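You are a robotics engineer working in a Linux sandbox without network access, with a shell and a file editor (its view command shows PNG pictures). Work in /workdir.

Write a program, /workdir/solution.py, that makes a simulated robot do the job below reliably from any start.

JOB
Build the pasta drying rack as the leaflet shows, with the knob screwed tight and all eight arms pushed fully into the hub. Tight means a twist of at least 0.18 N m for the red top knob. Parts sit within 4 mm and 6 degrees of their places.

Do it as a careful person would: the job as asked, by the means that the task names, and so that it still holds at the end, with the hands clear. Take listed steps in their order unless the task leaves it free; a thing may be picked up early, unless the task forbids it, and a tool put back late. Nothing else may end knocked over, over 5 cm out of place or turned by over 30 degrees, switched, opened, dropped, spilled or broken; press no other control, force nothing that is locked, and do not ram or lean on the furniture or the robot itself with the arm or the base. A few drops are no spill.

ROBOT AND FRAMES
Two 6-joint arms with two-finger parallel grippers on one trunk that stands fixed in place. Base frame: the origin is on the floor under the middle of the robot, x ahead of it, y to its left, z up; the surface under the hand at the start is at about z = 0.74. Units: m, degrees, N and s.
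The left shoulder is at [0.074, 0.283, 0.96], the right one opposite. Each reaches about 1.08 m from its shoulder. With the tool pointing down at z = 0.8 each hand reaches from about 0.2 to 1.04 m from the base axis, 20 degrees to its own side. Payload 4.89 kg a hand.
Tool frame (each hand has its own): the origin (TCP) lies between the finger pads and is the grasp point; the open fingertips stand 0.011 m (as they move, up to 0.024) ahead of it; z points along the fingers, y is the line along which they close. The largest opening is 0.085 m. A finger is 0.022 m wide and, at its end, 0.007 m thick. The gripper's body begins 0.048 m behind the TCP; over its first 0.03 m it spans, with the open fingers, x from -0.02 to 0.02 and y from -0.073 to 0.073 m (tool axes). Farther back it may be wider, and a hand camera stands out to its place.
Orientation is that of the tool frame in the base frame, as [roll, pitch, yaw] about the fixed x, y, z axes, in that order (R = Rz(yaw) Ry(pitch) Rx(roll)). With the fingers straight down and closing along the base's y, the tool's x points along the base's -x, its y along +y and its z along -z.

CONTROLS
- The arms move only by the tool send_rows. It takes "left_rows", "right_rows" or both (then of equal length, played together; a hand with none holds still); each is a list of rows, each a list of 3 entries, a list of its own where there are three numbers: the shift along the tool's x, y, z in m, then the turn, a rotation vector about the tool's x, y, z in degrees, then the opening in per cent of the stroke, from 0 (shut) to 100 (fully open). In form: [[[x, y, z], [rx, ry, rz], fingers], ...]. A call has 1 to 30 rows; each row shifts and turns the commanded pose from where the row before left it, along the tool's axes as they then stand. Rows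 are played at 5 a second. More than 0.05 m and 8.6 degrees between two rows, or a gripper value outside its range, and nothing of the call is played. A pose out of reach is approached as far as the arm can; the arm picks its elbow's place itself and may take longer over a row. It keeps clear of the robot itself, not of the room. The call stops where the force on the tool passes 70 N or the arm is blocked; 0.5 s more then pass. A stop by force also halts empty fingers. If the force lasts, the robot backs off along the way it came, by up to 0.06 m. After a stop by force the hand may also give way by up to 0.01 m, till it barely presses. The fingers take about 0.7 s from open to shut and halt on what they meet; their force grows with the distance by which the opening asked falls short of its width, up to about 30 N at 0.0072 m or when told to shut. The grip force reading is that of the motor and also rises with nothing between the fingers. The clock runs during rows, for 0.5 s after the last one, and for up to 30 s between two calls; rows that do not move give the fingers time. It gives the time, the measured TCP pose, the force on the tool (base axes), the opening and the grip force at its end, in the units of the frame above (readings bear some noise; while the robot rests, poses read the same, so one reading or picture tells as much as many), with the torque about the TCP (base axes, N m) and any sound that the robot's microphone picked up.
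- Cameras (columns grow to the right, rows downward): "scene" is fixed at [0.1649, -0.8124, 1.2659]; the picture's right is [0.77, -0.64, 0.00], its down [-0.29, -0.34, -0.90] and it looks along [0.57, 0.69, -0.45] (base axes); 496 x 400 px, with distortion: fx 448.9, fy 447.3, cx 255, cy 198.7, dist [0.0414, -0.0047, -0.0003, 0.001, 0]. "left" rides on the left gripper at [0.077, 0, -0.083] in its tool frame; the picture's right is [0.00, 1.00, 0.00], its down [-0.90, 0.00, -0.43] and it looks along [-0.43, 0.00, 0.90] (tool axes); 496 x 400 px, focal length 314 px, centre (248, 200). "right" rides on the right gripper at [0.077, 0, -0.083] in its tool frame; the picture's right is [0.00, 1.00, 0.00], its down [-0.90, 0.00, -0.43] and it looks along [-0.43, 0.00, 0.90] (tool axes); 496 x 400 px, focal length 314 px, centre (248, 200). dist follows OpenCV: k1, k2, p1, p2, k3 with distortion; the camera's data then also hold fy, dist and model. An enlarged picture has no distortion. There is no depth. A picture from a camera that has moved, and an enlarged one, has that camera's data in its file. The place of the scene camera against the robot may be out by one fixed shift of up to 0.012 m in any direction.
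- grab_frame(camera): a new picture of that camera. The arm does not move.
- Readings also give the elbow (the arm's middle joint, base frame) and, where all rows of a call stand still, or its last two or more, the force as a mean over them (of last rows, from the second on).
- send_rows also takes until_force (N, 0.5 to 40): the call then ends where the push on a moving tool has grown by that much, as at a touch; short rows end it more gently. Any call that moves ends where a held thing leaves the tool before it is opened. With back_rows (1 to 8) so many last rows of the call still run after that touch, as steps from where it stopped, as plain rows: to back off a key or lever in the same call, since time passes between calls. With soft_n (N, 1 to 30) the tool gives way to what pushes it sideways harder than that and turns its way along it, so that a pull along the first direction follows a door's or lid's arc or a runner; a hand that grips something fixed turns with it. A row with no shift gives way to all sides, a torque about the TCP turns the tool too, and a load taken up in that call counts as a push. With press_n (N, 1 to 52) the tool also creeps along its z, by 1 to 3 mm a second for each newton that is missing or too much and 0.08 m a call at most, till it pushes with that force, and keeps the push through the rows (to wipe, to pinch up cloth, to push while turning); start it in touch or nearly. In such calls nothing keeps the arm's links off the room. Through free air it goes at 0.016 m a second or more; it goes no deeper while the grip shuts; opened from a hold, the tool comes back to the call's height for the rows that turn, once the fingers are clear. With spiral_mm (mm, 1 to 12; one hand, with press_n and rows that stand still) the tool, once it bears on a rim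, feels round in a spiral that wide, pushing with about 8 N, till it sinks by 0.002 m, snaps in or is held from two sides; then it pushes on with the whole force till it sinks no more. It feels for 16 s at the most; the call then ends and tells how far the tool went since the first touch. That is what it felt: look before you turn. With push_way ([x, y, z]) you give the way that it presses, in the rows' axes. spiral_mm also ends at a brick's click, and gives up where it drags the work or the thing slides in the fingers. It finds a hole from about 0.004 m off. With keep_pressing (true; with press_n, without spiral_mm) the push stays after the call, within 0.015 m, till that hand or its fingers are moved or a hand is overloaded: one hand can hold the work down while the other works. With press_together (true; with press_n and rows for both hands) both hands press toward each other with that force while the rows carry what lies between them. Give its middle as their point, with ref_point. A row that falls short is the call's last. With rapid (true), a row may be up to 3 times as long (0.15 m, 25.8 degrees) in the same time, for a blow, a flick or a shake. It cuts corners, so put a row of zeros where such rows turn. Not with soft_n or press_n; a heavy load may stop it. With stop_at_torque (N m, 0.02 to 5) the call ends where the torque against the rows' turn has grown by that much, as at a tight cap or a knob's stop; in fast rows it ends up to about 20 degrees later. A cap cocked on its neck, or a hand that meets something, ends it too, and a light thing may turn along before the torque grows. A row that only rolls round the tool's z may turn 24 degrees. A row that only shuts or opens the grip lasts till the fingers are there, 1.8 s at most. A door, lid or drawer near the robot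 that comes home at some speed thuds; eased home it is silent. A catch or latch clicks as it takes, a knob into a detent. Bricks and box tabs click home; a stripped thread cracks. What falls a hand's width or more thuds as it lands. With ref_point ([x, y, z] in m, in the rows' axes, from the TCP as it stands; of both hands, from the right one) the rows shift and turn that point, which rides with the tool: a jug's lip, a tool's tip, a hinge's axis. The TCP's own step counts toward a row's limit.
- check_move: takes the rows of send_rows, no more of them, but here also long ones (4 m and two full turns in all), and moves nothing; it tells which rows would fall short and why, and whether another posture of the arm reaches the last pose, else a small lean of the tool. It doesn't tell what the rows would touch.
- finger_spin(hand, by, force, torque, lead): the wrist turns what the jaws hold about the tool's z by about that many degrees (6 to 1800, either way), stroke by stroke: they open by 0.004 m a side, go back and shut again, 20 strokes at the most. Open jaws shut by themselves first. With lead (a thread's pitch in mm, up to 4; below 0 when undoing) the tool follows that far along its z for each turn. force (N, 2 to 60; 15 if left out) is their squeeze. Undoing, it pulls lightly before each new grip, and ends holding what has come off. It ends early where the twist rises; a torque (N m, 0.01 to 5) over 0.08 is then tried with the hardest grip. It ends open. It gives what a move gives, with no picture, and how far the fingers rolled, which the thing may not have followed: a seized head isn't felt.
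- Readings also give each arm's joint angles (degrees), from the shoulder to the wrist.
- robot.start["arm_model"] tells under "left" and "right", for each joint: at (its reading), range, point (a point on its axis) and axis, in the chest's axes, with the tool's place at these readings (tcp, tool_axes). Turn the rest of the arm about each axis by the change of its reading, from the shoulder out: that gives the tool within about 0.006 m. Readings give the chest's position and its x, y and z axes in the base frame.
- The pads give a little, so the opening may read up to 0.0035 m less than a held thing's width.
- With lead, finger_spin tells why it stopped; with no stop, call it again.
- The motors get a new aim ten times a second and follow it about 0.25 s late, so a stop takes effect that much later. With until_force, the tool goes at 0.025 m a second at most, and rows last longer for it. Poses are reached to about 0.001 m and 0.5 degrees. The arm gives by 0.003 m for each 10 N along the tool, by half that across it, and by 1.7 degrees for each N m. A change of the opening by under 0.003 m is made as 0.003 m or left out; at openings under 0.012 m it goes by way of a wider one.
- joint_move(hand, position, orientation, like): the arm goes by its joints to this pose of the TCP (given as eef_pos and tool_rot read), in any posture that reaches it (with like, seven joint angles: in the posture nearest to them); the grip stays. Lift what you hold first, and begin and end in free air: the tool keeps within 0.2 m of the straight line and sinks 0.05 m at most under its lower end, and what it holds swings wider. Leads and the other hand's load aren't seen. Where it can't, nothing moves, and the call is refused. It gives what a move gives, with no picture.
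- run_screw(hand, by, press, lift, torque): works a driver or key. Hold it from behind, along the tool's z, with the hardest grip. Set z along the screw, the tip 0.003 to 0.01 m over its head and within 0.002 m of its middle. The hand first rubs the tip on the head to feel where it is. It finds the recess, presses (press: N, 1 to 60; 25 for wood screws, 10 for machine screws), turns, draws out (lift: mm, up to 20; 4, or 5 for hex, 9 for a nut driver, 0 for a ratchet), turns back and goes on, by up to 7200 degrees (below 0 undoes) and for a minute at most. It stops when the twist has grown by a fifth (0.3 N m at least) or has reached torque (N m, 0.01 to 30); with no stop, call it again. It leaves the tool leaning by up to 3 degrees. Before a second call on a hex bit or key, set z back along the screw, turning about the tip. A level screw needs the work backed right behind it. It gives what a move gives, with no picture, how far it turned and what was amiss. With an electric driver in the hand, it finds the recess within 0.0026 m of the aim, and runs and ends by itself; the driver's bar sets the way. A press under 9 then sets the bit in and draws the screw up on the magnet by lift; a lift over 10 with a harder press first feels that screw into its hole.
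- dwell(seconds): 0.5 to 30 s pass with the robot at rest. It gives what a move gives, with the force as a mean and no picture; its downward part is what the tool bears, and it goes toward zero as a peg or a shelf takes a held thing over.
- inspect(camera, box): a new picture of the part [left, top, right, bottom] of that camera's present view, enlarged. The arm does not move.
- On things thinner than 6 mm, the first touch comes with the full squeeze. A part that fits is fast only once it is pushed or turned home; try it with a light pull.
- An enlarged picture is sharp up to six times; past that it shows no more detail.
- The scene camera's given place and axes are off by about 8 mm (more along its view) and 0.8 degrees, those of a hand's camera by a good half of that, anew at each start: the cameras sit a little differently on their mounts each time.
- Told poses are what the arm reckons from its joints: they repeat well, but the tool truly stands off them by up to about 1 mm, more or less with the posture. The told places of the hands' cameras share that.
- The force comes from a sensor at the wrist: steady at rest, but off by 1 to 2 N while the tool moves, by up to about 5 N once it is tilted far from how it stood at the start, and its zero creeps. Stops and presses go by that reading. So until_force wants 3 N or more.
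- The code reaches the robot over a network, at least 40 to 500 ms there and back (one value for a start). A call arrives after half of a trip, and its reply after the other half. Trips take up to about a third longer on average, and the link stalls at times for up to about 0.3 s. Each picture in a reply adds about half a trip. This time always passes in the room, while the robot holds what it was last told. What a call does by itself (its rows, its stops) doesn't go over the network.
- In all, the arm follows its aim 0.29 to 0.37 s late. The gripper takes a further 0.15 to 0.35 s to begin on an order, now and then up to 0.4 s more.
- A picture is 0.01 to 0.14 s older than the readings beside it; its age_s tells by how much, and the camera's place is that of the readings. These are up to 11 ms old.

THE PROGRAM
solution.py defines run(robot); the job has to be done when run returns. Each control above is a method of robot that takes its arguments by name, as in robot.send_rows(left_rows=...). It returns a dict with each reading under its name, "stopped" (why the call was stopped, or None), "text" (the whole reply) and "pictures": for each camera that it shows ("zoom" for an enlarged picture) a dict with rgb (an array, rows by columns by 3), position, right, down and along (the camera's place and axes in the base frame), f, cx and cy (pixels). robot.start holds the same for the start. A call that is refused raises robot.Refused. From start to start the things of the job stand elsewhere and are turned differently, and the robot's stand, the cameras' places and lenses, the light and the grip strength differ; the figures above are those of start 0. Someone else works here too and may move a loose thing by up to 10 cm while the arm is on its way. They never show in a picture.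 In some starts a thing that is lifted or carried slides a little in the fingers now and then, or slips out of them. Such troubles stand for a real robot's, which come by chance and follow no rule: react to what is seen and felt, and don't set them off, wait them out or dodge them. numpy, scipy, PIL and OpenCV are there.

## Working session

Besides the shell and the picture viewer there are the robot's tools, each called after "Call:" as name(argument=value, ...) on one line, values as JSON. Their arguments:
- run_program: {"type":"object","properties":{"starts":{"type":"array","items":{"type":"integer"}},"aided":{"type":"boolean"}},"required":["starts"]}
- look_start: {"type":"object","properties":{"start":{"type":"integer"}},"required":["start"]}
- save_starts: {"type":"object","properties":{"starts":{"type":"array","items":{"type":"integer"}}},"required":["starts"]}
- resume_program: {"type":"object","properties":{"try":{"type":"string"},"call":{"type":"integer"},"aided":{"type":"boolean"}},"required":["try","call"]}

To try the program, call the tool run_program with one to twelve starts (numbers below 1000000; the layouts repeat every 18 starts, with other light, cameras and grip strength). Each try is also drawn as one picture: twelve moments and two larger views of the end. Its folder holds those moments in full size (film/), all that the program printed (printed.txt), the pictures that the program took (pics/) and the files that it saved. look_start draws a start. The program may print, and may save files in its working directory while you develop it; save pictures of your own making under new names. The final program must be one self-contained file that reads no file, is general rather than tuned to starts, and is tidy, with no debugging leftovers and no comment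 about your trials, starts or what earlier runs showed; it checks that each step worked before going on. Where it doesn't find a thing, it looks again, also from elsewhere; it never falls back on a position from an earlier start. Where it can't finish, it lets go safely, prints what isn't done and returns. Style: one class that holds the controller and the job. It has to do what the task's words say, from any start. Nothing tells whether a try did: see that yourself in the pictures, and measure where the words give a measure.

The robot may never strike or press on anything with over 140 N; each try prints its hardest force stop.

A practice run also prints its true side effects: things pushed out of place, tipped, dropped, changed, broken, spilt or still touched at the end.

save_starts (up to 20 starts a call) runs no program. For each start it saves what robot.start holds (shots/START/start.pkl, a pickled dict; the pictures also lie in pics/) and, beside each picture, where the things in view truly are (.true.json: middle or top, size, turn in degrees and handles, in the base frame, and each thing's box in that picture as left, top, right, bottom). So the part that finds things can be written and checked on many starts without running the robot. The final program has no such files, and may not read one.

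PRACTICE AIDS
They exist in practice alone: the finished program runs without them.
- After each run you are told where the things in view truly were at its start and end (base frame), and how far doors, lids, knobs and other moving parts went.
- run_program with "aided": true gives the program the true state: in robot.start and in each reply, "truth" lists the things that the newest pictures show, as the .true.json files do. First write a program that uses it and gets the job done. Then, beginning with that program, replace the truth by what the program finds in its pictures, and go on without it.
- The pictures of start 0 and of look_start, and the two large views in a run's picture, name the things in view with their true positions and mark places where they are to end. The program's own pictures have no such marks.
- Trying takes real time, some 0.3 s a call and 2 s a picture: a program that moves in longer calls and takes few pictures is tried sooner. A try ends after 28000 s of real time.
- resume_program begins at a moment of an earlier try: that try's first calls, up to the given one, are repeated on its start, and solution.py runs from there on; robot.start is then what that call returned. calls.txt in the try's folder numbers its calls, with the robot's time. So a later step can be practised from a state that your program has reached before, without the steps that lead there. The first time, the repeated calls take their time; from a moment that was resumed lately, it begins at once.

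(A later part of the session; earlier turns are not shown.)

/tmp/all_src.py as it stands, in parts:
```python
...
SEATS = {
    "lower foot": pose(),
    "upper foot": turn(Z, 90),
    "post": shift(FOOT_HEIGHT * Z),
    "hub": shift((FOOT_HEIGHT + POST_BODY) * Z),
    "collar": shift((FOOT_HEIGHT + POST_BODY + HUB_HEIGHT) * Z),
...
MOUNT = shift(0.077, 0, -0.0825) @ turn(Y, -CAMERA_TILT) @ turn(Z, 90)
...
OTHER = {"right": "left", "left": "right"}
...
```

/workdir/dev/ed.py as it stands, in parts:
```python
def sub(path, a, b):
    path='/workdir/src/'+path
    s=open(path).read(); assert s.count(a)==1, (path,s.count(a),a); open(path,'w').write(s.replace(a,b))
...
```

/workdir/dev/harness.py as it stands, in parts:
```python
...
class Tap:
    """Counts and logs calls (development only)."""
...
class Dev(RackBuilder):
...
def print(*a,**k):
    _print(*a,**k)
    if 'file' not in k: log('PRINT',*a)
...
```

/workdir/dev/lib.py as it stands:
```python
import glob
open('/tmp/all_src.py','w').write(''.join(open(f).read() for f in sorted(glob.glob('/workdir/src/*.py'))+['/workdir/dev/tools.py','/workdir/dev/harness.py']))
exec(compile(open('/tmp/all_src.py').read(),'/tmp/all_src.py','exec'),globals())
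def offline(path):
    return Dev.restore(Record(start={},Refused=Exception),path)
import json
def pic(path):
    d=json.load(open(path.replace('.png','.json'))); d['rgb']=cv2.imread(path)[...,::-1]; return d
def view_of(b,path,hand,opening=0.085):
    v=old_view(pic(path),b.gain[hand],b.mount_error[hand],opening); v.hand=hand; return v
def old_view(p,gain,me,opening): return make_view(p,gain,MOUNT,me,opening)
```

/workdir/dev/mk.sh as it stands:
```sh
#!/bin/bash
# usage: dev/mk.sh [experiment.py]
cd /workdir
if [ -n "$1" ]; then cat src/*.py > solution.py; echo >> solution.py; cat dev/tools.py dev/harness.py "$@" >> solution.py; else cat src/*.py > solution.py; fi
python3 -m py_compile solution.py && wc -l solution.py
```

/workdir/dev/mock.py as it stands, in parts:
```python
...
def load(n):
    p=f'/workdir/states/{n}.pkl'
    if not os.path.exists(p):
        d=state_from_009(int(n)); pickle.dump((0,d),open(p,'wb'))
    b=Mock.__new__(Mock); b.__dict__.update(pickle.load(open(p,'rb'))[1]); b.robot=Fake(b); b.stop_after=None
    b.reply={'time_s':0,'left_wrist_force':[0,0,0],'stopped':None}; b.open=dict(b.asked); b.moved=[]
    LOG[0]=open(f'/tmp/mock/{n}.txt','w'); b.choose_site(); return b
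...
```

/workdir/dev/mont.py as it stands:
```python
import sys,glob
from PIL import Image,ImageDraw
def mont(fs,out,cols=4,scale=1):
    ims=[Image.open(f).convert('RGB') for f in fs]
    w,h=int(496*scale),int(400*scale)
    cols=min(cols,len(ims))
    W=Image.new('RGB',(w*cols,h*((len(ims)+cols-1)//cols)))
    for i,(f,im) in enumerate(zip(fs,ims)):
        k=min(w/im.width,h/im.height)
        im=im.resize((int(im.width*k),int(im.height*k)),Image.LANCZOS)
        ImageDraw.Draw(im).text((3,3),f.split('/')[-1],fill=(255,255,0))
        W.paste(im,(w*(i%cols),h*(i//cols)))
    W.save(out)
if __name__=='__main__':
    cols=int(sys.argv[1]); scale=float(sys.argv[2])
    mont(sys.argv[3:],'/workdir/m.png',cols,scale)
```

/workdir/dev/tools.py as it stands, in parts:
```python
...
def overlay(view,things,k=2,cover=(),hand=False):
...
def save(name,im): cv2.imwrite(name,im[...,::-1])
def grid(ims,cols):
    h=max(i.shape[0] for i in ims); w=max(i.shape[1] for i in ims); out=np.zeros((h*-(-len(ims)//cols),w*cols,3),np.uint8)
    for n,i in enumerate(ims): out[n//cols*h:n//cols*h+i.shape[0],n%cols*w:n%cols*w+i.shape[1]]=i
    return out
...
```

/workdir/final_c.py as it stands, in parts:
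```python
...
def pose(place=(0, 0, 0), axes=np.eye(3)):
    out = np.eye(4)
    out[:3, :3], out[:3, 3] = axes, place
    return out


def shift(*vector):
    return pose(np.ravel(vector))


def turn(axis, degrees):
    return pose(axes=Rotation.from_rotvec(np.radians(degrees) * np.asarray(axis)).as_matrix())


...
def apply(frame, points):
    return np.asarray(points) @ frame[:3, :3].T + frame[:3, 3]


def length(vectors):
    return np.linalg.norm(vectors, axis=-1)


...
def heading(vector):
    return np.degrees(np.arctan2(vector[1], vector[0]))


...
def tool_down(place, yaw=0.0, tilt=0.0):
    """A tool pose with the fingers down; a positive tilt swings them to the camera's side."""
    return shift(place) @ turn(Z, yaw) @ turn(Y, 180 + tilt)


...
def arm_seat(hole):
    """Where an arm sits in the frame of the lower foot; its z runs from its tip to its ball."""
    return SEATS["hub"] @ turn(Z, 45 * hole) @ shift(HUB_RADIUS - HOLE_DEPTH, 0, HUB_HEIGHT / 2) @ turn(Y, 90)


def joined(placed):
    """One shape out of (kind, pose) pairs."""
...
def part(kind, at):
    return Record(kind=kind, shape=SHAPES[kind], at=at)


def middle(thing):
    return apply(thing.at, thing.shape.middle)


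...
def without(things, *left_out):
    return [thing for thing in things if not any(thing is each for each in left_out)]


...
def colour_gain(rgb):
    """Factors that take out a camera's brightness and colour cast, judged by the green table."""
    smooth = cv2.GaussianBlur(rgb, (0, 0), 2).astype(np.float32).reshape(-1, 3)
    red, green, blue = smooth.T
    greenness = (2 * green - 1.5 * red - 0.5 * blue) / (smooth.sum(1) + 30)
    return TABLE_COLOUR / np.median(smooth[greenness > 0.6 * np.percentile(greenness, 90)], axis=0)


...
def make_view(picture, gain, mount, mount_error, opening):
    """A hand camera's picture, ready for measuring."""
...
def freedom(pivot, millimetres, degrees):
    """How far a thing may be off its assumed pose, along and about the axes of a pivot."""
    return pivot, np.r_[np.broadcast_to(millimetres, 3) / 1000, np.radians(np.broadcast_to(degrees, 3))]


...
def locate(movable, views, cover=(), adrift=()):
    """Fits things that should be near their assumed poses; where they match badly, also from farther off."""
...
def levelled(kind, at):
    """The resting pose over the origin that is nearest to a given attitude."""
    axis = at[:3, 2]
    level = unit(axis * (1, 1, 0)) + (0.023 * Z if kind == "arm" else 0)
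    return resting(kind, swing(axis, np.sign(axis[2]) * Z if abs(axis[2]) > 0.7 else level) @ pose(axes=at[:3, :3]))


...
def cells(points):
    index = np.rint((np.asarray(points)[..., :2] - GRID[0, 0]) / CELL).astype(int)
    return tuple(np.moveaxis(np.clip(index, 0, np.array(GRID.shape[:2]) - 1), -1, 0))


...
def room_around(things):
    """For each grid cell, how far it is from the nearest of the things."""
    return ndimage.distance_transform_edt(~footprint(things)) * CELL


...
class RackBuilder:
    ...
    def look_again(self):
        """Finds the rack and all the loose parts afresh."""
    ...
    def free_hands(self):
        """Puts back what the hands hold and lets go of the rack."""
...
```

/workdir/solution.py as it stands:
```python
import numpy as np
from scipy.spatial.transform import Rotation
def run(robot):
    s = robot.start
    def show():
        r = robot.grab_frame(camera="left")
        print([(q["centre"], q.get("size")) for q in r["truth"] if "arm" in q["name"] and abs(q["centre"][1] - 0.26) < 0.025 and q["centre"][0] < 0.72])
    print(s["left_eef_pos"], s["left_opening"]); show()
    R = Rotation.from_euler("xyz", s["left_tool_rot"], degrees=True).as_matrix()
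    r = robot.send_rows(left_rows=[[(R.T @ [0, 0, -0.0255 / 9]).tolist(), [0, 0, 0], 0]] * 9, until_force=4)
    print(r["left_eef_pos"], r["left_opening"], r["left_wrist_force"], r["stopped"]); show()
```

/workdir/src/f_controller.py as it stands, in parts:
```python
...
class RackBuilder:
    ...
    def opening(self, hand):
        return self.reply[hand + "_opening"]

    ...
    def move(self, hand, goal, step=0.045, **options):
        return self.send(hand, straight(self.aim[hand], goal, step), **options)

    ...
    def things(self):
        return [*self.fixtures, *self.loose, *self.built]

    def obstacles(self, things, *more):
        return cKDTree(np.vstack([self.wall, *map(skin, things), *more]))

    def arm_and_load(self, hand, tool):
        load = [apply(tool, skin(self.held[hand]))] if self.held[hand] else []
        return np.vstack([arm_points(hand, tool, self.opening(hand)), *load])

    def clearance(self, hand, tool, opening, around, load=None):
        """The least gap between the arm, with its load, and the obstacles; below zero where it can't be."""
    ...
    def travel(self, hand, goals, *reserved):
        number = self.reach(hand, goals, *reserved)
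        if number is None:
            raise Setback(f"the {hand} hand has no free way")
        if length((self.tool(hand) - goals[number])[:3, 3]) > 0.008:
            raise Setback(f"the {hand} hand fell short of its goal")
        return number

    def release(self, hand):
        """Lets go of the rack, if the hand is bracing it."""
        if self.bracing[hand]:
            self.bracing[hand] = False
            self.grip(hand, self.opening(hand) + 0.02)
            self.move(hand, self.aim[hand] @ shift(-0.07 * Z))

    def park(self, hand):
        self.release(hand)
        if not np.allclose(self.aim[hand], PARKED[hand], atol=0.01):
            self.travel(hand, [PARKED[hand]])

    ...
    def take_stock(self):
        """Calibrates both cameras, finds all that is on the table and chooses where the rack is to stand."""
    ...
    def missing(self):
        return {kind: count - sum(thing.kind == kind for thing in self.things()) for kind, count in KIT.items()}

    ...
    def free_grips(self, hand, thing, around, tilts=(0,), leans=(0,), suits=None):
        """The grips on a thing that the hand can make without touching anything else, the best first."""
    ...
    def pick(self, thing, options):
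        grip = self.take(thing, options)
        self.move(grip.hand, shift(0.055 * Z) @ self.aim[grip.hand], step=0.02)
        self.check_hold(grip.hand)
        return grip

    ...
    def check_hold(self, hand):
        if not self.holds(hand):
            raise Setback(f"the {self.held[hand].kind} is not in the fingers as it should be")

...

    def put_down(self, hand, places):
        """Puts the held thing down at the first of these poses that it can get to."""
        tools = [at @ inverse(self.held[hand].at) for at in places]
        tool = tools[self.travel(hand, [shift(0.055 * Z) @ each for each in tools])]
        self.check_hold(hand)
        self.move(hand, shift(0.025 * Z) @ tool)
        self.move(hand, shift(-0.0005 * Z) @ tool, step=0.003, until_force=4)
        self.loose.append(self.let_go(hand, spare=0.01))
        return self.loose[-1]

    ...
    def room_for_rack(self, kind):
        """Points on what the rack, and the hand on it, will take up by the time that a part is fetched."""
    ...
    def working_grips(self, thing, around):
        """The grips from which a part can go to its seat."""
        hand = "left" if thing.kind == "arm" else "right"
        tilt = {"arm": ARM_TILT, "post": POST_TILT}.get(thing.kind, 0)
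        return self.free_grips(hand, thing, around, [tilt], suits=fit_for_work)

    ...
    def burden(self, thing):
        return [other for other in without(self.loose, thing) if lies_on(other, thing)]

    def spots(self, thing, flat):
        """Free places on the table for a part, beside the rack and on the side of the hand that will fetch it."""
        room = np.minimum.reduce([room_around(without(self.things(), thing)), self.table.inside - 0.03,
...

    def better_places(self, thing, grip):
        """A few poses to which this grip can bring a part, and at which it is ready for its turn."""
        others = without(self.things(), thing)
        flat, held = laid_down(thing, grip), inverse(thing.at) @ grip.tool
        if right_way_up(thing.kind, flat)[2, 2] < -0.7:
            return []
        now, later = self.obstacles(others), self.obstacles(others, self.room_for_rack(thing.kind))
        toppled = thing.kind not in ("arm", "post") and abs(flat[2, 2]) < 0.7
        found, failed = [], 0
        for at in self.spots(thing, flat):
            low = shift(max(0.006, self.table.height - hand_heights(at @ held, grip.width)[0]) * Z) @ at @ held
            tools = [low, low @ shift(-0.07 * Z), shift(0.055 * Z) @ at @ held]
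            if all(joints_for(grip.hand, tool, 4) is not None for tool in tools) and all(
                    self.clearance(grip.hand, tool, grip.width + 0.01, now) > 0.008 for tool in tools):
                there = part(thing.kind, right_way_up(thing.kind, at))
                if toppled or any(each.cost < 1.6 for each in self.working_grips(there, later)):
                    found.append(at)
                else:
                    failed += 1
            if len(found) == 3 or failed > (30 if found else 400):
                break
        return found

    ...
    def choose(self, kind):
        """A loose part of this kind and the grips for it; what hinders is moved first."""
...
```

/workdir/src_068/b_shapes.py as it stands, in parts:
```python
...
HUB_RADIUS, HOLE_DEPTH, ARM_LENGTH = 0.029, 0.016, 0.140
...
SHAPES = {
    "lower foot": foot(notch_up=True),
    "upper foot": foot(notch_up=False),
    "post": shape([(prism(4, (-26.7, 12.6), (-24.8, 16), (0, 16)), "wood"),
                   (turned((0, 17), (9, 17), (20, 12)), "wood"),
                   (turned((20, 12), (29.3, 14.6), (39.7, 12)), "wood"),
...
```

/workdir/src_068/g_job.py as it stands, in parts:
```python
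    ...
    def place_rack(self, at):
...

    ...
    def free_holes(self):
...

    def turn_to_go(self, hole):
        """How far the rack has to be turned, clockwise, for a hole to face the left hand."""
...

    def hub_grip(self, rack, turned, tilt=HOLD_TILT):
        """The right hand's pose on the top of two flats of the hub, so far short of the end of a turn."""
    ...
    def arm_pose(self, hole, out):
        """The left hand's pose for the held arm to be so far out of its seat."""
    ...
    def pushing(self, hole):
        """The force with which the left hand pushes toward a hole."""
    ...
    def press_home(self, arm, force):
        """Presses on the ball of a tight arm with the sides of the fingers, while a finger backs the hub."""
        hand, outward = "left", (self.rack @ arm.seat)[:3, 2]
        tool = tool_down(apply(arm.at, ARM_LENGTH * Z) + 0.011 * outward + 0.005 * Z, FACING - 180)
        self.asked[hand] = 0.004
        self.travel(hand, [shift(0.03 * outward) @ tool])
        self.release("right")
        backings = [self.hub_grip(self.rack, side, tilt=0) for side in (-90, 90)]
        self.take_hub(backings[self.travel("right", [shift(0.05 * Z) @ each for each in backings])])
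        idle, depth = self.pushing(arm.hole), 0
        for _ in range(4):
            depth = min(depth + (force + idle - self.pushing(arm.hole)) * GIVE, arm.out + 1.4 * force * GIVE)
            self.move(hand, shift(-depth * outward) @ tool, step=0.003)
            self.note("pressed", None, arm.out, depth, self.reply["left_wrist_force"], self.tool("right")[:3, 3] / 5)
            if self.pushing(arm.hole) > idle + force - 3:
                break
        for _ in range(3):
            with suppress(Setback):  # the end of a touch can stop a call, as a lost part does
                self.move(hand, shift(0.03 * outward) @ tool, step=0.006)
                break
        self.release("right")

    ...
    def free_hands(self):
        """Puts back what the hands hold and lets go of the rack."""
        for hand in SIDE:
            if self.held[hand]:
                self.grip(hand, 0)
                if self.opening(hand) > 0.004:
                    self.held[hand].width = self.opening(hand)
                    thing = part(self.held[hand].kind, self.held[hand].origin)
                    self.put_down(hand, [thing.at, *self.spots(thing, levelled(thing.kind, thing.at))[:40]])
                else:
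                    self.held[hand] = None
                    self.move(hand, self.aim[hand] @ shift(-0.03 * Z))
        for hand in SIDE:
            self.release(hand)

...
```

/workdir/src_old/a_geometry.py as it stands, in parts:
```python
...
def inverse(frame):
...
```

View /workdir/m.png

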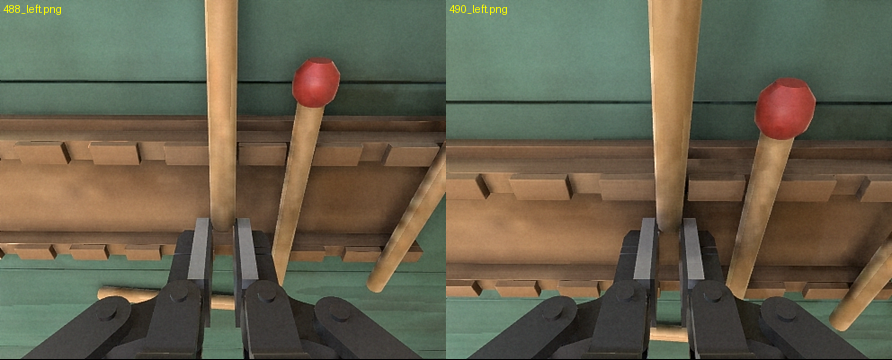

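```bash
cd /workdir; cat runs/0{5[5-9],6*,7*}*/printed.txt | sort | uniq -c | sort -rn | grep Setback | head -24; grep -n "def joined" -A12 src/*.py; grep -n "^MOUTH\|^SHAPES\|^SEATS\|^def skin\|^def part" -A2 src/b_shapes.py; cat > dev/again.py <<'E'
import json,glob,sys,re
for run in sys.argv[1:]:
    fs=sorted(glob.glob(f'/workdir/runs/{run}/pics/*.json'),key=lambda f:int(f.split('/')[-1].split('_')[0]))[3:]
    calls=[l.split() for l in open(f'/workdir/runs/{run}/calls.txt')]
    pc=[c for c in calls if c[3] in('grab_frame','inspect')]
    P=[json.load(open(f))['position'] for f in fs]
    print(run,[(pc[i-1][0],fs[i-1].split('/')[-1][:-5],P[i-1]) for i in range(5,len(fs)) if abs(P[i][1]-0.38)<0.005 and abs(P[i][2]-1.238)<0.006][:6])
E
python3 dev/again.py 072_start116 072_start114 068_start102
```

```text
     15 Setback: the left hand has lost what it held.
     14 Setback: no upper foot is to be seen.
     11 Setback: the arm is not between the fingers.
     10 Setback: the right hand has lost what it held.
      9 Setback: no arm is to be seen.
      8 Setback: no post is to be seen.
      4 Setback: the upper foot or the lower foot is not where it should be.
      4 Setback: the knob lies otherwise than it seemed from afar.
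      4 Setback: the hub is not where it should be.
      3 Setback: the upper foot is not where it was.
      3 Setback: the upper foot does not go home.
      3 Setback: the post is not between the fingers.
      3 Setback: the lower foot is not between the fingers.
      3 Setback: the arm is not where it was.
      2 Setback: the hub is not between the fingers.
      1 Setback: the upper foot is not between the fingers.
      1 Setback: the post is not where it was.
      1 Setback: the knob is not between the fingers.
      1 Setback: the collar does not go home.
      1 Setback: the arm is not in the fingers as it should be.
      1 Setback: the arm does not lie well in the fingers.
src/b_shapes.py:117:def joined(placed):
src/b_shapes.py-118-    """One shape out of (kind, pose) pairs."""
src/b_shapes.py-119-    placed = [(SHAPES[kind], at) for kind, at in placed]
src/b_shapes.py-120-    return Record(
src/b_shapes.py-121-        solids=[solid(apply(at, s.corners), s.colour) for each, at in placed for s in each.solids],
src/b_shapes.py-122-        rims=[(apply(at, rim), at[:3, :3] @ out, colour) for each, at in placed for rim, out, colour in each.rims],
src/b_shapes.py-123-        middle=apply(placed[0][1], placed[0][0].middle),
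src/b_shapes.py-124-        skin=np.vstack([apply(at, each.skin) for each, at in placed]))
src/b_shapes.py-125-
src/b_shapes.py-126-
src/b_shapes.py-127-def part(kind, at):
src/b_shapes.py-128-    return Record(kind=kind, shape=SHAPES[kind], at=at)
src/b_shapes.py-129-
71:SHAPES = {
72-    "lower foot": foot(notch_up=True),
73-    "upper foot": foot(notch_up=False),
--
99:MOUTH = Record(solids=[], rims=[(ring(5.8, 1000 * HOLE_DEPTH), Z, "red")], middle=HOLE_DEPTH * Z)
100-
101-# Where each part sits in the frame of the lower foot.
102:SEATS = {
103-    "lower foot": pose(),
104-    "upper foot": turn(Z, 90),
--
127:def part(kind, at):
128-    return Record(kind=kind, shape=SHAPES[kind], at=at)
129-
--
135:def skin(thing):
136-    return apply(thing.at, thing.shape.skin)
137-
072_start116 [('165', '195_zoom', [0.4789, -0.2803, 0.9613]), ('433', '481_left', [0.6238, 0.1106, 1.0651]), ('581', '633_zoom', [0.5744, 0.3626, 0.8414]), ('688', '743_zoom', [0.6276, -0.2368, 1.124]), ('738', '794_zoom', [0.5393, 0.3801, 0.8319]), ('769', '826_zoom', [0.5091, 0.3852, 0.9424])]
072_start114 [('54', '072_zoom', [0.5049, -0.0173, 0.9584]), ('83', '106_zoom', [0.6742, -0.1697, 0.8535]), ('574', '629_zoom', [0.6751, -0.2833, 1.1247])]
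068_start102 [('461', '508_zoom', [0.6259, 0.3489, 0.8417]), ('572', '622_zoom', [0.7145, -0.2393, 1.125])]
```

```bash
cd /workdir && python3 dev/mont.py 3 0.9 runs/072_start116/pics/743_zoom.png runs/072_start114/pics/629_zoom.png runs/068_start102/pics/622_zoom.png; for r in 072_start114:545 068_start102:540; do awk -v n=${r#*:} 'NR>n {c=substr($4,1,1); if (NR%10==0) printf " [%d]", $1; printf "%s", c}' runs/${r%:*}/calls.txt; echo; done; grep -n "^def locate" -A22 src/d_vision.py | head -60; grep -n "\.seen\b.*=\|\.match\b.*= " src/d_vision.py
```

```text
ssis [550]sssssgsssi [560]ssssssssss [570]ssssissgsg [580]ssgsgsgsgs [590]gsgs
ssgssisss [550]sssgsssiss [560]ssssssssss [570]ssissgsgss [580]gsgsgsgsis [590]sssssssssi [600]ssississss [610]gssissssss [620]gsssissssg [630]sgs
200:def locate(movable, views, cover=(), adrift=()):
201-    """Fits things that should be near their assumed poses; where they match badly, also from farther off."""
202-    things = [thing for thing, _ in movable]
203-    guesses, results = [(each, each.at) for each in (*things, *adrift)], []
204-    for reaches in ((0.005, 0.003), (0.016, 0.011, 0.007, 0.005, 0.003)):
205-        for each, at in guesses:
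206-            each.at = at
207-        fit(movable, views, (*reaches, 0.0015, 0.0008, 0.0004), cover, [[view] for view in adrift])
208-        results.append([dict(vars(thing)) for thing in things])
209-        if all(thing.match > 0.75 for thing in things):
210-            break
211-    for thing, best in zip(things, max(results, key=lambda result: sum(each["match"] for each in result))):
212-        vars(thing).update(best)
213-
214-
215:def locate_along(thing, slack, views, cover, farthest):
216-    """Fits a thing that may also have slid along its axis, by up to so much."""
217-    readings = []
218-    for slid in np.arange(0, farthest, 0.007):
219-        readings.append(part(thing.kind, thing.at @ shift(slid * Z)))
220-        locate([(readings[-1], slack)], views, cover)
221-        if readings[-1].match > 0.8:
222-            break
223-    vars(thing).update(vars(max(readings, key=lambda each: each.match)))
162:    thing.seen = int(counts.sum())
163:    thing.match = shares[np.isin(("wood", "red"), colours)].mean()
```

View /workdir/m.png

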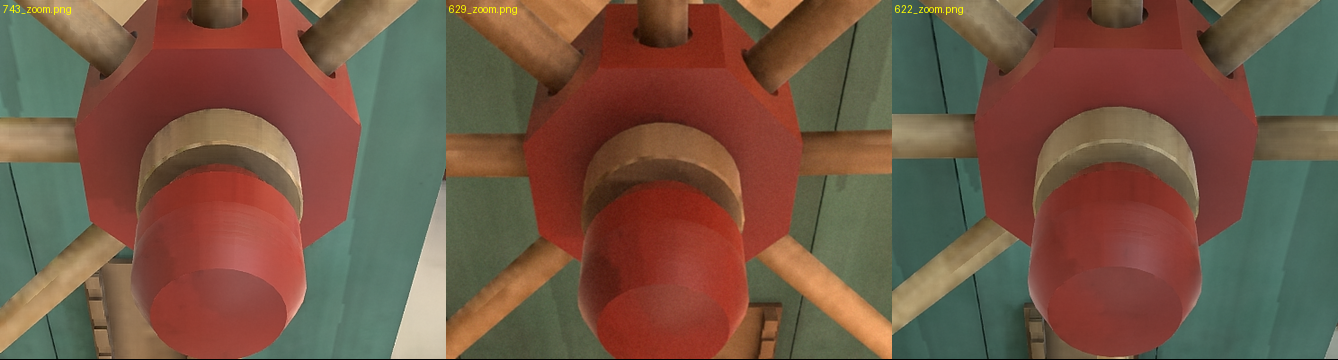

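```bash
cd /workdir && sed -n 60,198p src/d_vision.py; grep -n "^def " dev/lib.py dev/tools.py; grep -n "^def make_view" -A12 src/d_vision.py
```

```text
            if near.any():
                rate = rays[near] @ each.planes[:, :3].T + 1e-12
                crossing = -(each.planes[:, :3] @ start + each.planes[:, 3] + 0.0003) / rate
                enters = np.where(rate < 0, crossing, 0).max(1)
                leaves = np.where(rate > 0, crossing, 9).min(1)
                covered[near] = (enters < leaves) & (enters < span[near] - 0.002)
    return covered


def outline(thing, view, cover, step=3.0):
    """The visible edges of a thing: points in its frame, their outward normals in the picture, and colours."""
    eye = apply(inverse(thing.at), view.at[:3, 3])
    hulls = []
    for each in thing.shape.solids:
        pixels = project(view, apply(thing.at, each.corners))
        if (pixels.max(0) > 0).all() and (pixels.min(0) < view.size).all():
            order = cv2.convexHull(pixels.astype(np.float32), returnPoints=False)[:, 0]
            hulls.append((each.corners[order], pixels[order], each.colour, 1))
    rims = [(rim, project(view, apply(thing.at, rim)), colour, -1) for rim, out, colour in thing.shape.rims
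            if angle(out, eye - rim.mean(0)) < 72]
    points, normals, red = [np.zeros((0, 3))], [np.zeros((0, 2))], [np.zeros(0, bool)]
    for corners, pixels, colour, outward in hulls + rims:
        if colour == "other":
            continue
        sides = np.roll(pixels, -1, 0) - pixels
        spans = length(sides) + 1e-9
        ends = np.r_[0, np.cumsum(spans)]
        marks = np.arange(step / 2, ends[-1], step)
        side = np.searchsorted(ends, marks) - 1
        share = ((marks - ends[side]) / spans[side])[:, None]
        found = corners[side] + (np.roll(corners, -1, 0) - corners)[side] * share
        winding = np.sign((pixels[:, 0] * sides[:, 1] - pixels[:, 1] * sides[:, 0]).sum())
        normal = outward * winding * sides[side, ::-1] * (1, -1) / spans[side, None]
        beside = project(view, apply(thing.at, found)) + 1.5 * normal
        keep = in_picture(view, beside, 4)
        for _, other, other_colour, _ in hulls if outward > 0 else ():
            if other is not pixels and other_colour == colour:
                edges, offsets = np.roll(other, -1, 0) - other, beside[:, None] - other
                keep &= (edges[:, 0] * offsets[..., 1] < edges[:, 1] * offsets[..., 0]).any(1)
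        points.append(found[keep])
        normals.append(normal[keep])
        red.append(np.full(keep.sum(), colour == "red"))
    points, normals, red = map(np.concatenate, (points, normals, red))
    seen = ~hidden(view.at[:3, 3], apply(thing.at, points), [thing, *cover, *view.cover])
    return points[seen], normals[seen], red[seen]


def find_edges(view, pixels, normals, red, reach):
    """How far along each normal the part's colour ends, and whether it does so clearly."""
    steps = np.arange(-int(reach) - 4, int(reach) + 5)
    lines = pixels[:, None] + normals[:, None] * steps[:, None]
    signal = np.where(red[:, None], sample(view.signals["red"], lines), sample(view.signals["wood"], lines))
    fall, steps = signal[:, :-2] - signal[:, 2:], steps[1:-1]
    best = (fall * np.exp(-0.5 * (steps / (reach + 1)) ** 2))[:, 2:-2].argmax(1) + 2
    around = np.take_along_axis(fall, best[:, None] + np.arange(-2, 3), 1)
    weights = np.maximum(around - 0.3 * around[:, 2:3], 0) + 1e-9
    inside = np.take_along_axis(signal, best[:, None] - 1, 1)[:, 0]
    return steps[best] + weights @ np.arange(-2, 3) / weights.sum(1), (around[:, 2] > 5) & (inside > 8)


def freedom(pivot, millimetres, degrees):
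    """How far a thing may be off its assumed pose, along and about the axes of a pivot."""
    return pivot, np.r_[np.broadcast_to(millimetres, 3) / 1000, np.radians(np.broadcast_to(degrees, 3))]


def edge_marks(thing, view, cover, reach):
    """The points of a thing's outline that have an edge within reach, and the pixels of those edges."""
    points, normals, red = outline(thing, view, cover)
    if not len(points):
        return None
    pixels = project(view, apply(thing.at, points))
    scale = view.focus / length(apply(thing.at, points.mean(0)) - view.at[:3, 3])
    offsets, clear = find_edges(view, pixels, normals, red, max(reach * scale, 1.5))
    return Record(thing=thing, view=view, points=points[clear], normals=normals[clear], red=red[clear],
                  edges=(pixels + normals * offsets[:, None])[clear], counts=np.bincount(red, minlength=2),
                  loose=max(0.4 * reach * scale, 0.6), near=max(0.0006 * scale, 1.0))


def misses(marks):
    """How many pixels each outline point lies beyond its edge."""
    return ((project(marks.view, apply(marks.thing.at, marks.points)) - marks.edges) * marks.normals).sum(1)


def miss_rates(marks, pivot):
    """How the misses change with the six motions of the thing about its pivot, and those of the camera."""
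    places = apply(marks.thing.at, marks.points)
    local = apply(inverse(marks.view.at), places)
    slope = np.c_[marks.normals, -(marks.normals * local[:, :2]).sum(1) / local[:, 2]] * marks.view.focus / local[:, 2:]
    turned_slope = slope @ marks.view.at[:3, :3].T @ pivot[:3, :3]
    return np.c_[turned_slope, np.cross(apply(inverse(pivot), places), turned_slope), -slope, -np.cross(local, slope)]


def rate(thing, own_marks):
    """Sets `seen`, the number of visible outline points, and `match`, the share of them that lie on an edge.

    Each colour of the thing counts alike, so that an arm whose ball is elsewhere does not match;
    `part_match` leaves out a colour that is not in view.
    """
    counts = sum((marks.counts for marks in own_marks), np.zeros(2))
    hits = sum((np.bincount(marks.red[abs(misses(marks)) < marks.near], minlength=2) for marks in own_marks), 0)
    colours = [each.colour for each in thing.shape.solids] + [colour for _, _, colour in thing.shape.rims]
    shares = hits / np.maximum(counts, 6)
    thing.seen = int(counts.sum())
    thing.match = shares[np.isin(("wood", "red"), colours)].mean()
    thing.part_match = shares[counts >= 6].mean() if counts.max() >= 6 else 0


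def fit(movable, views, reaches, cover=(), adrift=(), drift=(2, 0.1)):
    """Moves things, given as (thing, freedom), until their outlines lie on the edges in the views.

    Each group of views that is adrift moves too, by about the drift (mm, degrees); these moves are returned.
    """
    things = [thing for thing, _ in movable]
    spreads = np.concatenate([spread for _, (_, spread) in movable] + [freedom(None, *drift)[1]] * len(adrift))
    guesses = [thing.at for thing in things]
    drifting = {id(view): (len(things) + number, view, view.at)
                for number, group in enumerate(adrift) for view in group}
    change, slots = np.zeros(len(spreads)), np.arange(len(spreads)).reshape(-1, 6)
    for reach in reaches:
        found = [[marks for view in views
                  if (marks := edge_marks(thing, view, [*without(things, thing), *cover], reach))] for thing in things]
        for _ in range(4):
            stiffness, pull = np.diag(spreads ** -2), -change / spreads ** 2
            for own, own_marks, (_, (pivot, _)) in zip(slots, found, movable):
                for marks in own_marks:
                    columns = np.r_[own, slots[drifting[id(marks.view)][0]]] if id(marks.view) in drifting else own
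                    rates, miss = miss_rates(marks, pivot)[:, :len(columns)], misses(marks)
                    weighted = rates.T / (1 + (miss / marks.loose) ** 2) ** 2 / (2 * marks.loose) ** 2
                    stiffness[np.ix_(columns, columns)] += weighted @ rates
                    pull[columns] -= weighted @ miss
            change += np.linalg.solve(stiffness, pull)
            for own, guess, (thing, (pivot, _)) in zip(slots, guesses, movable):
                thing.at = pivot @ twist(change[own]) @ inverse(pivot) @ guess
            for number, view, told in drifting.values():
                view.at = told @ twist(change[slots[number]])
    for thing, own_marks in zip(things, found):
        rate(thing, own_marks)
    return [twist(change[own]) for own in slots[len(things):]]

dev/lib.py:4:def offline(path):
dev/lib.py:7:def pic(path):
dev/lib.py:9:def view_of(b,path,hand,opening=0.085):
dev/lib.py:11:def old_view(p,gain,me,opening): return make_view(p,gain,MOUNT,me,opening)
dev/tools.py:4:def from_truth(truth):
dev/tools.py:16:def overlay(view,things,k=2,cover=(),hand=False):
dev/tools.py:26:def save(name,im): cv2.imwrite(name,im[...,::-1])
dev/tools.py:27:def grid(ims,cols):
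dev/tools.py:31:def fmt(T): return f"{(T[:3,3]*1000).round(1)} {Rotation.from_matrix(T[:3,:3]).as_rotvec(degrees=True).round(2)}"
24:def make_view(picture, gain, mount, mount_error, opening):
25-    """A hand camera's picture, ready for measuring."""
26-    told = told_pose(picture)
27-    tool = told @ inverse(mount)
28-    rgb = cv2.GaussianBlur((picture["rgb"] * gain).astype(np.float32), (0, 0), 0.7)
29-    return Record(rgb=rgb, signals=colour_signals(rgb), at=told @ mount_error, tool=tool,
30-                  focus=picture["f"], centre=np.array([picture["cx"], picture["cy"]]),
31-                  size=np.array(rgb.shape[1::-1]), cover=[Record(shape=hand_shape(opening), at=tool)])
32-
33-
34-def project(view, points):
35-    local = (points - view.at[:3, 3]) @ view.at[:3, :3]
36-    return local[..., :2] / np.maximum(local[..., 2:], 0.01) * view.focus + view.centre
```

```bash
cd /workdir && cat dev/lib.py; cat > dev/t_hub.py <<'E'
exec(open('/workdir/dev/lib.py').read())
ims=[]
for run,name,xy,skip in (("072_start116","743_zoom",(0.630,-0.135),135),("072_start114","629_zoom",(0.675,-0.181),None),("068_start102","622_zoom",(0.715,-0.140),135)):
    d=f'/workdir/runs/{run}/pics/'
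    view=make_view(pic(d+name+'.png'),colour_gain(pic(d+'000_right.png')['rgb']),MOUNT,pose(),0.08)
    rack=shift(*xy,0.74)
    hub=part('hub',rack@SEATS['hub']); knob=part('knob',rack@SEATS['knob'])
    body=Record(kind='rack',shape=joined([(k,SEATS[k]) for k in ('hub','collar','knob')]),at=rack)
    locate([(body,freedom(shift(middle(hub)),(8,8,3),(0.05,0.05,3)))],[view]); rack=body.at
    built=[part(k,rack@SEATS[k]) for k in SEATS]; hub=built[3]
    arms=[part('arm',rack@arm_seat(h)) for h in range(8)]
    arms=[a for a in arms if skip is None or abs((heading(a.at[:3,2])-skip+180)%360-180)>20]
    for cover in (without(built,hub),without(built,hub)+arms):
        h=part('hub',hub.at); locate([(h,freedom(shift(middle(hub)),(3,3,1),(0.05,0.05,2)))],[view],cover); print(run,round(body.match,2),body.seen,round(h.match,2),h.seen)
    ims.append(overlay(view,[h],1,cover=cover))
save('m.png',grid(ims,3))
E
python3 dev/t_hub.py
```

```text
import glob
open('/tmp/all_src.py','w').write(''.join(open(f).read() for f in sorted(glob.glob('/workdir/src/*.py'))+['/workdir/dev/tools.py','/workdir/dev/harness.py']))
exec(compile(open('/tmp/all_src.py').read(),'/tmp/all_src.py','exec'),globals())
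def offline(path):
    return Dev.restore(Record(start={},Refused=Exception),path)
import json
def pic(path):
    d=json.load(open(path.replace('.png','.json'))); d['rgb']=cv2.imread(path)[...,::-1]; return d
def view_of(b,path,hand,opening=0.085):
    v=old_view(pic(path),b.gain[hand],b.mount_error[hand],opening); v.hand=hand; return v
def old_view(p,gain,me,opening): return make_view(p,gain,MOUNT,me,opening)
072_start116 0.91 435 0.83 218
072_start116 0.91 435 0.99 181
072_start114 0.9 429 0.84 231
072_start114 0.9 429 0.99 195
068_start102 0.91 441 0.83 216
068_start102 0.91 441 1.0 180
```

View /workdir/m.png

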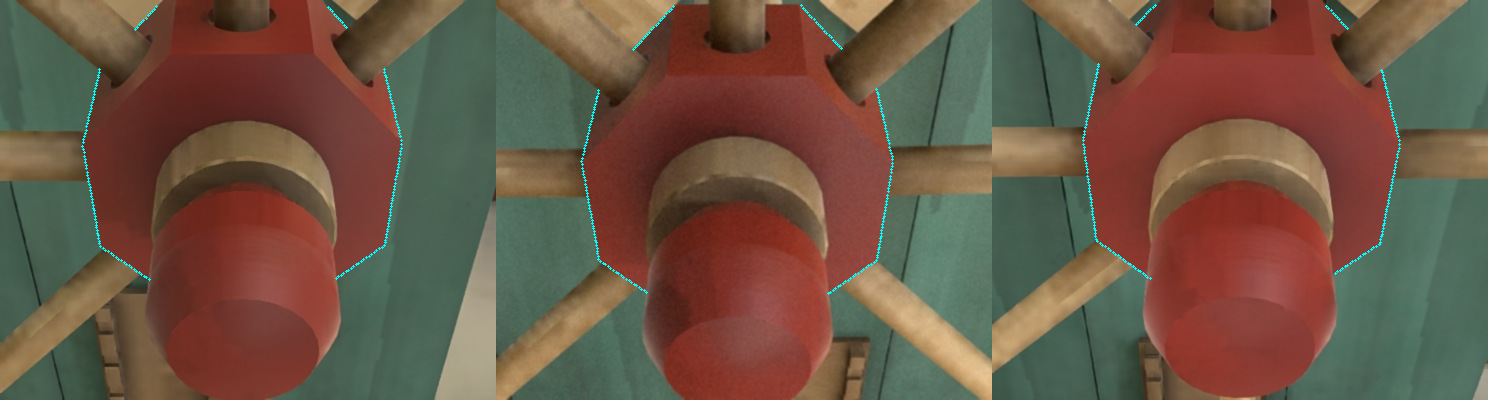

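```bash
cd /workdir && grep -c "pressed" runs/*/log.txt | grep -v ":0" | tr '\n' ' '; echo; for r in $(grep -l " pressed" runs/0[4-6]*/log.txt | tail -3); do echo $r; grep -m1 -B4 -A14 " pressed" $r | cut -c1-170; done
```

```text
runs/024_start43/log.txt:1 runs/031_start47/log.txt:2 runs/031_start48/log.txt:4 runs/033_start48/log.txt:8 runs/036_start47/log.txt:5 runs/036_start53/log.txt:2 runs/036_start55/log.txt:4 runs/036_start56/log.txt:2 runs/036_start59/log.txt:2 runs/036_start61/log.txt:3 runs/047_start62/log.txt:3 runs/047_start63/log.txt:10 runs/047_start65/log.txt:2 runs/047_start68/log.txt:7 runs/047_start70/log.txt:10 runs/047_start71/log.txt:3 runs/051_start75/log.txt:3 runs/051_start76/log.txt:5 runs/051_start78/log.txt:6 runs/051_start80/log.txt:3 runs/051_start81/log.txt:3 
runs/051_start78/log.txt
    [556] t=1266.3 R1 [ 673 -171 1058] F [ 0  0 -1] o=79.7  
    [557] t=1269.2 R4 [ 673 -171 1008] F [0 0 0] o=79.7 {'until_force': 6} 
    [558] t=1271.4 R1 [ 673 -170 1008] F [1 0 2] o=59.2  
    [559] t=1275.7 L17 [674 -16 986] F [ 0 29  0] o=4.7  
  [559] pressed  2.2 19.8 [-0.5 29.4  0.4] [ 0.1 -0.   0.2]
    [560] t=1276.8 L1 [674 -18 985] F [-1 33  0] o=4.7  
  [560] pressed  2.2 22.0 [-1.1 33.2  0.2] [ 0.1 -0.   0.2]
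    [561] t=1279.5 L9 [672  24 986] F [-1  0 -1] o=4.7  
    [562] t=1281.2 R1 [ 673 -170 1008] F [ 0  0 -1] o=78.4  
    [563] t=1282.5 R2 [ 673 -170 1078] F [ 0  1 -1] o=78.4  
    [564] t=1286.2 L14 [ 421  360 1101] F [0 0 0] o=4.7  
    [565] t=1290.0 R14 [ 673 -178 1076] F [ 0  1 -1] o=81.2  
    look right [ 0.8  1.2 -0.2] [0.01 0.07 0.05]
  [566] measure right hub:0.90/212 err[ 0.4  0.2 -2.2]
    [567] t=1291.6 R2 [ 675 -181 1031] F [ 1  1 -1] o=81.2  
    [568] t=1293.5 R2 [ 675 -181 1005] F [ 1  1 -1] o=81.2 {'until_force': 6} 
    [569] t=1295.9 R1 [ 675 -181 1006] F [1 1 0] o=58.0  
    [570] t=1298.4 R8 [ 675 -181 1006] F [ 1  1 -1] o=58.0  
    [571] t=1302.3 L15 [ 675  -71 1075] F [-1  0 -1] o=85.3  
runs/051_start80/log.txt
    [322] t=770.7 R14 [ 632 -112 1060] F [0 0 0] o=78.4  
    [323] t=773.5 R4 [ 631 -112 1010] F [0 1 0] o=78.4 {'until_force': 6} 
    [324] t=775.5 R1 [ 631 -112 1010] F [0 1 0] o=58.0  
    [325] t=779.6 L17 [629  49 980] F [ 0 18  0] o=4.8  
  [325] pressed  12.8 19.8 [-0.4 17.8  0.3] [ 0.1 -0.   0.2]
    [326] t=781.0 L3 [630  45 980] F [ 0 31  0] o=4.8  
  [326] pressed  12.8 28.7 [-0.3 30.6  0.4] [ 0.1 -0.   0.2]
    [327] t=783.8 L10 [627  94 980] F [-1  0  0] o=4.8  
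    [328] t=785.1 R1 [ 631 -112 1010] F [0 0 0] o=78.4  
    [329] t=786.3 R2 [ 631 -112 1080] F [0 1 0] o=78.4  
    [330] t=789.4 L12 [ 418  359 1100] F [0 0 0] o=4.8  
    [331] t=790.4 L1 [ 420  360 1100] F [-1  0  0] o=4.8  
    [332] t=794.0 R14 [ 632 -119 1079] F [0 0 0] o=81.3  
    look right [ 0.1 -1.1  0.3] [-0.14  0.12 -0.03]
  [333] measure right hub:0.99/262 err[ 0.6 -0.2 -0.7]
    [334] t=795.3 R2 [ 633 -120 1032] F [1 2 0] o=81.3  
    [335] t=797.0 R2 [ 633 -120 1007] F [1 1 1] o=81.3 {'until_force': 6} 
    [336] t=799.3 R1 [ 633 -120 1007] F [1 1 1] o=58.0  
    [337] t=801.6 R8 [ 633 -120 1007] F [1 1 0] o=58.0  
runs/051_start81/log.txt
    [396] t=945.5 R14 [ 687 -147 1059] F [0 0 0] o=78.5  
    [397] t=948.4 R4 [ 686 -147 1009] F [0 1 0] o=78.5 {'until_force': 6} 
    [398] t=950.7 R1 [ 686 -147 1009] F [0 0 0] o=58.3  
    [399] t=954.9 L17 [682  15 980] F [ 0 15 -1] o=3.2  
  [399] pressed  13.1 19.8 [-0.3 15.1 -0.9] [ 0.1 -0.   0.2]
    [400] t=956.5 L4 [683  10 979] F [ 0 30  1] o=3.2  
  [400] pressed  13.1 30.8 [-0.2 30.4  0.6] [ 0.1 -0.   0.2]
    [401] t=957.6 L1 [683   8 980] F [ 0 32  0] o=3.2  
  [401] pressed  13.1 32.7 [-0.4 32.  -0.3] [ 0.1 -0.   0.2]
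    [402] t=960.6 L11 [681  60 980] F [0 0 0] o=3.2  
    [403] t=962.3 R1 [ 686 -147 1010] F [ 0  0 -1] o=78.5  
    [404] t=963.5 R2 [ 686 -147 1079] F [ 0  0 -1] o=78.5  
    [405] t=967.0 L13 [ 421  361 1099] F [ 1  0 -1] o=3.2  
    [406] t=971.0 R14 [ 686 -154 1078] F [0 0 0] o=81.1  
    look right [ 1.  -0.  -0.5] [ 0.04 -0.01 -0.08]
  [407] measure right hub:0.99/269 err[ 0.5 -1.4 -1.2]
    [408] t=972.5 R2 [ 687 -158 1032] F [0 0 0] o=81.1  
    [409] t=974.4 R2 [ 687 -158 1007] F [0 0 0] o=81.1 {'until_force': 6} 
    [410] t=976.5 R1 [ 687 -158 1007] F [0 0 0] o=58.0  
```

```bash
cd /workdir && rm -rf src_072 && cp -r src src_072 && python3 - <<'E'
exec(open('dev/ed.py').read())
sub('b_shapes.py','''middle=HOLE_DEPTH * Z)

# Where each''','''middle=HOLE_DEPTH * Z)
SLID_ARM = Record(skin=np.vstack([SHAPES["arm"].skin + slid * Z for slid in (-0.05, 0.08)]))

# Where each''')
sub('f_controller.py','''    def put_down(self, hand, places):
        """Puts the held thing down at the first of these poses that it can get to."""
        tools = [at @ inverse(self.held[hand].at) for at in places]
        tool = tools[self.travel(hand, [shift(0.055 * Z) @ each for each in tools])]
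        self.check_hold(hand)
        self.move(hand, shift(0.025 * Z) @ tool)
''','''    def put_down(self, hand, places, height=0.055):
        """Puts the held thing down, straight from this height, at the first of these poses that it can get to."""
        tools = [at @ inverse(self.held[hand].at) for at in places]
        tool = tools[self.travel(hand, [shift(height * Z) @ each for each in tools])]
        self.check_hold(hand)
        self.move(hand, shift(0.025 * Z) @ tool, until_force=8)
''')
sub('f_controller.py','''    def better_places(self, thing, grip):''','''    def put_back(self, hand):
        """Puts the held part down; an arm goes where it has room however far it has slid and sagged in the fingers."""
        held, other = self.held[hand], OTHER[hand]
        held.width = self.opening(hand)
        flat = levelled(held.kind, held.origin)
        roomy = self.spots(Record(kind="arm", shape=SLID_ARM), flat)[:200] if held.kind == "arm" else []
        around = self.obstacles(self.things(), self.arm_and_load(other, self.aim[other]))

        def cramped(at):
            tools = [shift(rise * Z) @ at @ inverse(held.at) for rise in (0.01, 0.05, 0.09)]
            return any(self.clearance(hand, tool, held.width + 0.01, around) < 0.004 for tool in tools)

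        places = sorted([*roomy, held.origin, *self.spots(held, flat)[:40]], key=cramped)
        self.put_down(hand, places, 0.13 if roomy else 0.055)

    def better_places(self, thing, grip):''')
sub('g_job.py','''                    self.held[hand].width = self.opening(hand)
                    thing = part(self.held[hand].kind, self.held[hand].origin)
                    self.put_down(hand, [thing.at, *self.spots(thing, levelled(thing.kind, thing.at))[:40]])
''','''                    self.put_back(hand)
''')
sub('g_job.py','''        idle, depth = self.pushing(arm.hole), 0
''','''        idle, depth, backing = self.pushing(arm.hole), 0, self.tool("right")
''')
sub('g_job.py','''                break
        self.release("right")

    def fit_arm''','''                break
        self.place_rack(shift((self.tool("right") - backing)[:3, 3] * (1, 1, 0)) @ self.rack)
        self.release("right")

    def fit_arm''')
E
cat > dev/t_back.py <<'E'
exec(open('/workdir/dev/lib.py').read())
import time
for run in sorted(glob.glob('/workdir/runs/051_*')+glob.glob('/workdir/runs/047_*')):
    for ck in sorted(glob.glob(run+'/ck_[0-9]*.pkl'),key=lambda f:int(f.split('_')[-1][:-4])):
        try: b=offline(ck)
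        except Exception as e: continue
        if b.tight: break
    else: continue
    b.aim['right']=b.hub_grip(b.rack,0)
    try:
        b.put_aside=lambda *a:False
        thing,opts=b.choose('arm')
    except Exception as e: print(run[-7:],e); continue
    b.loose=without(b.loose,thing); b.held['left']=Record(kind='arm',shape=thing.shape,at=inverse(opts[0].tool)@thing.at,width=0.01,origin=thing.at)
    b.reply=dict(b.reply,left_opening=0.0095,right_opening=0.058); b.asked['left']=0
    hole=min(b.free_holes(),key=b.turn_to_go); b.place_rack(b.rack@turn(Z,-b.turn_to_go(hole))); b.aim['left']=b.arm_pose(hole,HOLE_DEPTH+0.035)
    sent=[]
    def send(h,poses,**k): sent.extend(poses); b.aim[h]=poses[-1]
    b.send=send; b.tool=lambda h:b.aim[h]
    t=time.time(); others=b.things(); b.put_back('left'); p=b.loose[-1]
    pts=apply(p.at,SLID_ARM.skin)[:,:2]
    print(run[-7:],middle(thing)[:2].round(2),'->',middle(p)[:2].round(2),'gap',room_around(others)[cells(pts)].min().round(3),'edge',b.table.inside[cells(pts)].min().round(2),
      'way',min(b.table.inside[cells(np.array([s[:2,3] for s in sent]))]).round(2),'ready',bool(b.working_grips(p,b.obstacles(others,b.room_for_rack('arm')))),round(time.time()-t,1))
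E
python3 dev/t_back.py
```

```text
start62 [0.59 0.12] -> [0.79 0.4 ] gap 0.045 edge 0.09 way 0.16 ready True 0.5
start63 [0.66 0.06] -> [0.63 0.15] gap 0.035 edge 0.07 way 0.1 ready True 0.4
start64 [0.72 0.11] -> [0.72 0.04] gap 0.036 edge 0.11 way 0.14 ready True 0.5
start65 [ 0.83 -0.01] -> [0.83 0.4 ] gap 0.036 edge 0.1 way 0.15 ready True 0.4
start66 [0.74 0.11] -> [0.74 0.11] gap 0.048 edge 0.09 way 0.18 ready False 0.4
start67 [0.82 0.13] -> [0.84 0.22] gap 0.043 edge 0.18 way 0.21 ready True 0.5
start68 [0.63 0.08] -> [0.79 0.06] gap 0.031 edge 0.11 way 0.2 ready False 0.3
start69 [0.75 0.15] -> [0.74 0.17] gap 0.04 edge 0.26 way 0.21 ready True 0.6
start70 [0.66 0.08] -> [0.75 0.02] gap 0.051 edge 0.08 way 0.19 ready False 0.4
start71 [0.49 0.04] -> [0.83 0.4 ] gap 0.046 edge 0.11 way 0.18 ready True 0.5
start72 [0.65 0.08] -> [0.88 0.35] gap 0.04 edge 0.12 way 0.2 ready True 0.4
start73 [0.65 0.06] -> [0.88 0.24] gap 0.041 edge 0.19 way 0.2 ready True 0.4
start74 [0.54 0.08] -> [0.83 0.29] gap 0.042 edge 0.14 way 0.24 ready True 0.5
start75 [0.78 0.1 ] -> [0.65 0.17] gap 0.039 edge 0.07 way 0.11 ready True 0.5
start76 [0.75 0.02] -> [ 0.68 -0.01] gap 0.042 edge 0.09 way 0.21 ready False 0.5
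start78 [0.51 0.03] -> [0.66 0.  ] gap 0.036 edge 0.08 way 0.22 ready False 0.6
start79 [ 0.77 -0.02] -> [0.74 0.  ] gap 0.043 edge 0.1 way 0.19 ready True 0.4
start80 [0.59 0.12] -> [0.68 0.06] gap 0.043 edge 0.08 way 0.15 ready False 0.5
start81 [0.66 0.06] -> [0.81 0.42] gap 0.04 edge 0.1 way 0.16 ready True 0.4
```

```bash
cd /workdir && cat > dev/xback.py <<'E'
def run(robot):
    b=Dev(Tap(robot)); b.saving=False; b.take_stock(); b.park("right")
    for tilt in (15,45):
        for thing in [t for t in b.loose if t.kind=="arm" and not b.burden(t)]:
            around=b.obstacles(without(b.things(),thing))
            good=b.working_grips(thing,around)
            bad=b.free_grips("left",thing,around,[tilt],suits=lambda t,g:t.at[:3,2]@g.tool[:3,0]>0 and apply(inverse(t.at),g.point)[2]<0.01)
            if good and bad: break
        b.pick(thing,bad); b.move("left",shift(0.15*Z)@b.aim["left"])
        b.held["left"].at=inverse(good[0].tool)@thing.at
        b.travel("left",[tool_down((0.68,0.02,1.0),-90,ARM_TILT)]); b.robot.grab_frame(camera="scene")
        before=[middle(t) for t in b.loose]
        for _ in range(2):
            try: b.free_hands()
            except Setback as e: print(e)
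        put=middle(b.loose[-1]); b.look_again()
        print("put",put.round(3),"new",[middle(t).round(3) for t in b.loose if min(length(np.array(before)-middle(t)))>0.006],"missing",sum(b.missing().values()))
E
dev/mk.sh dev/xback.py
```

```text
2192 solution.py
```

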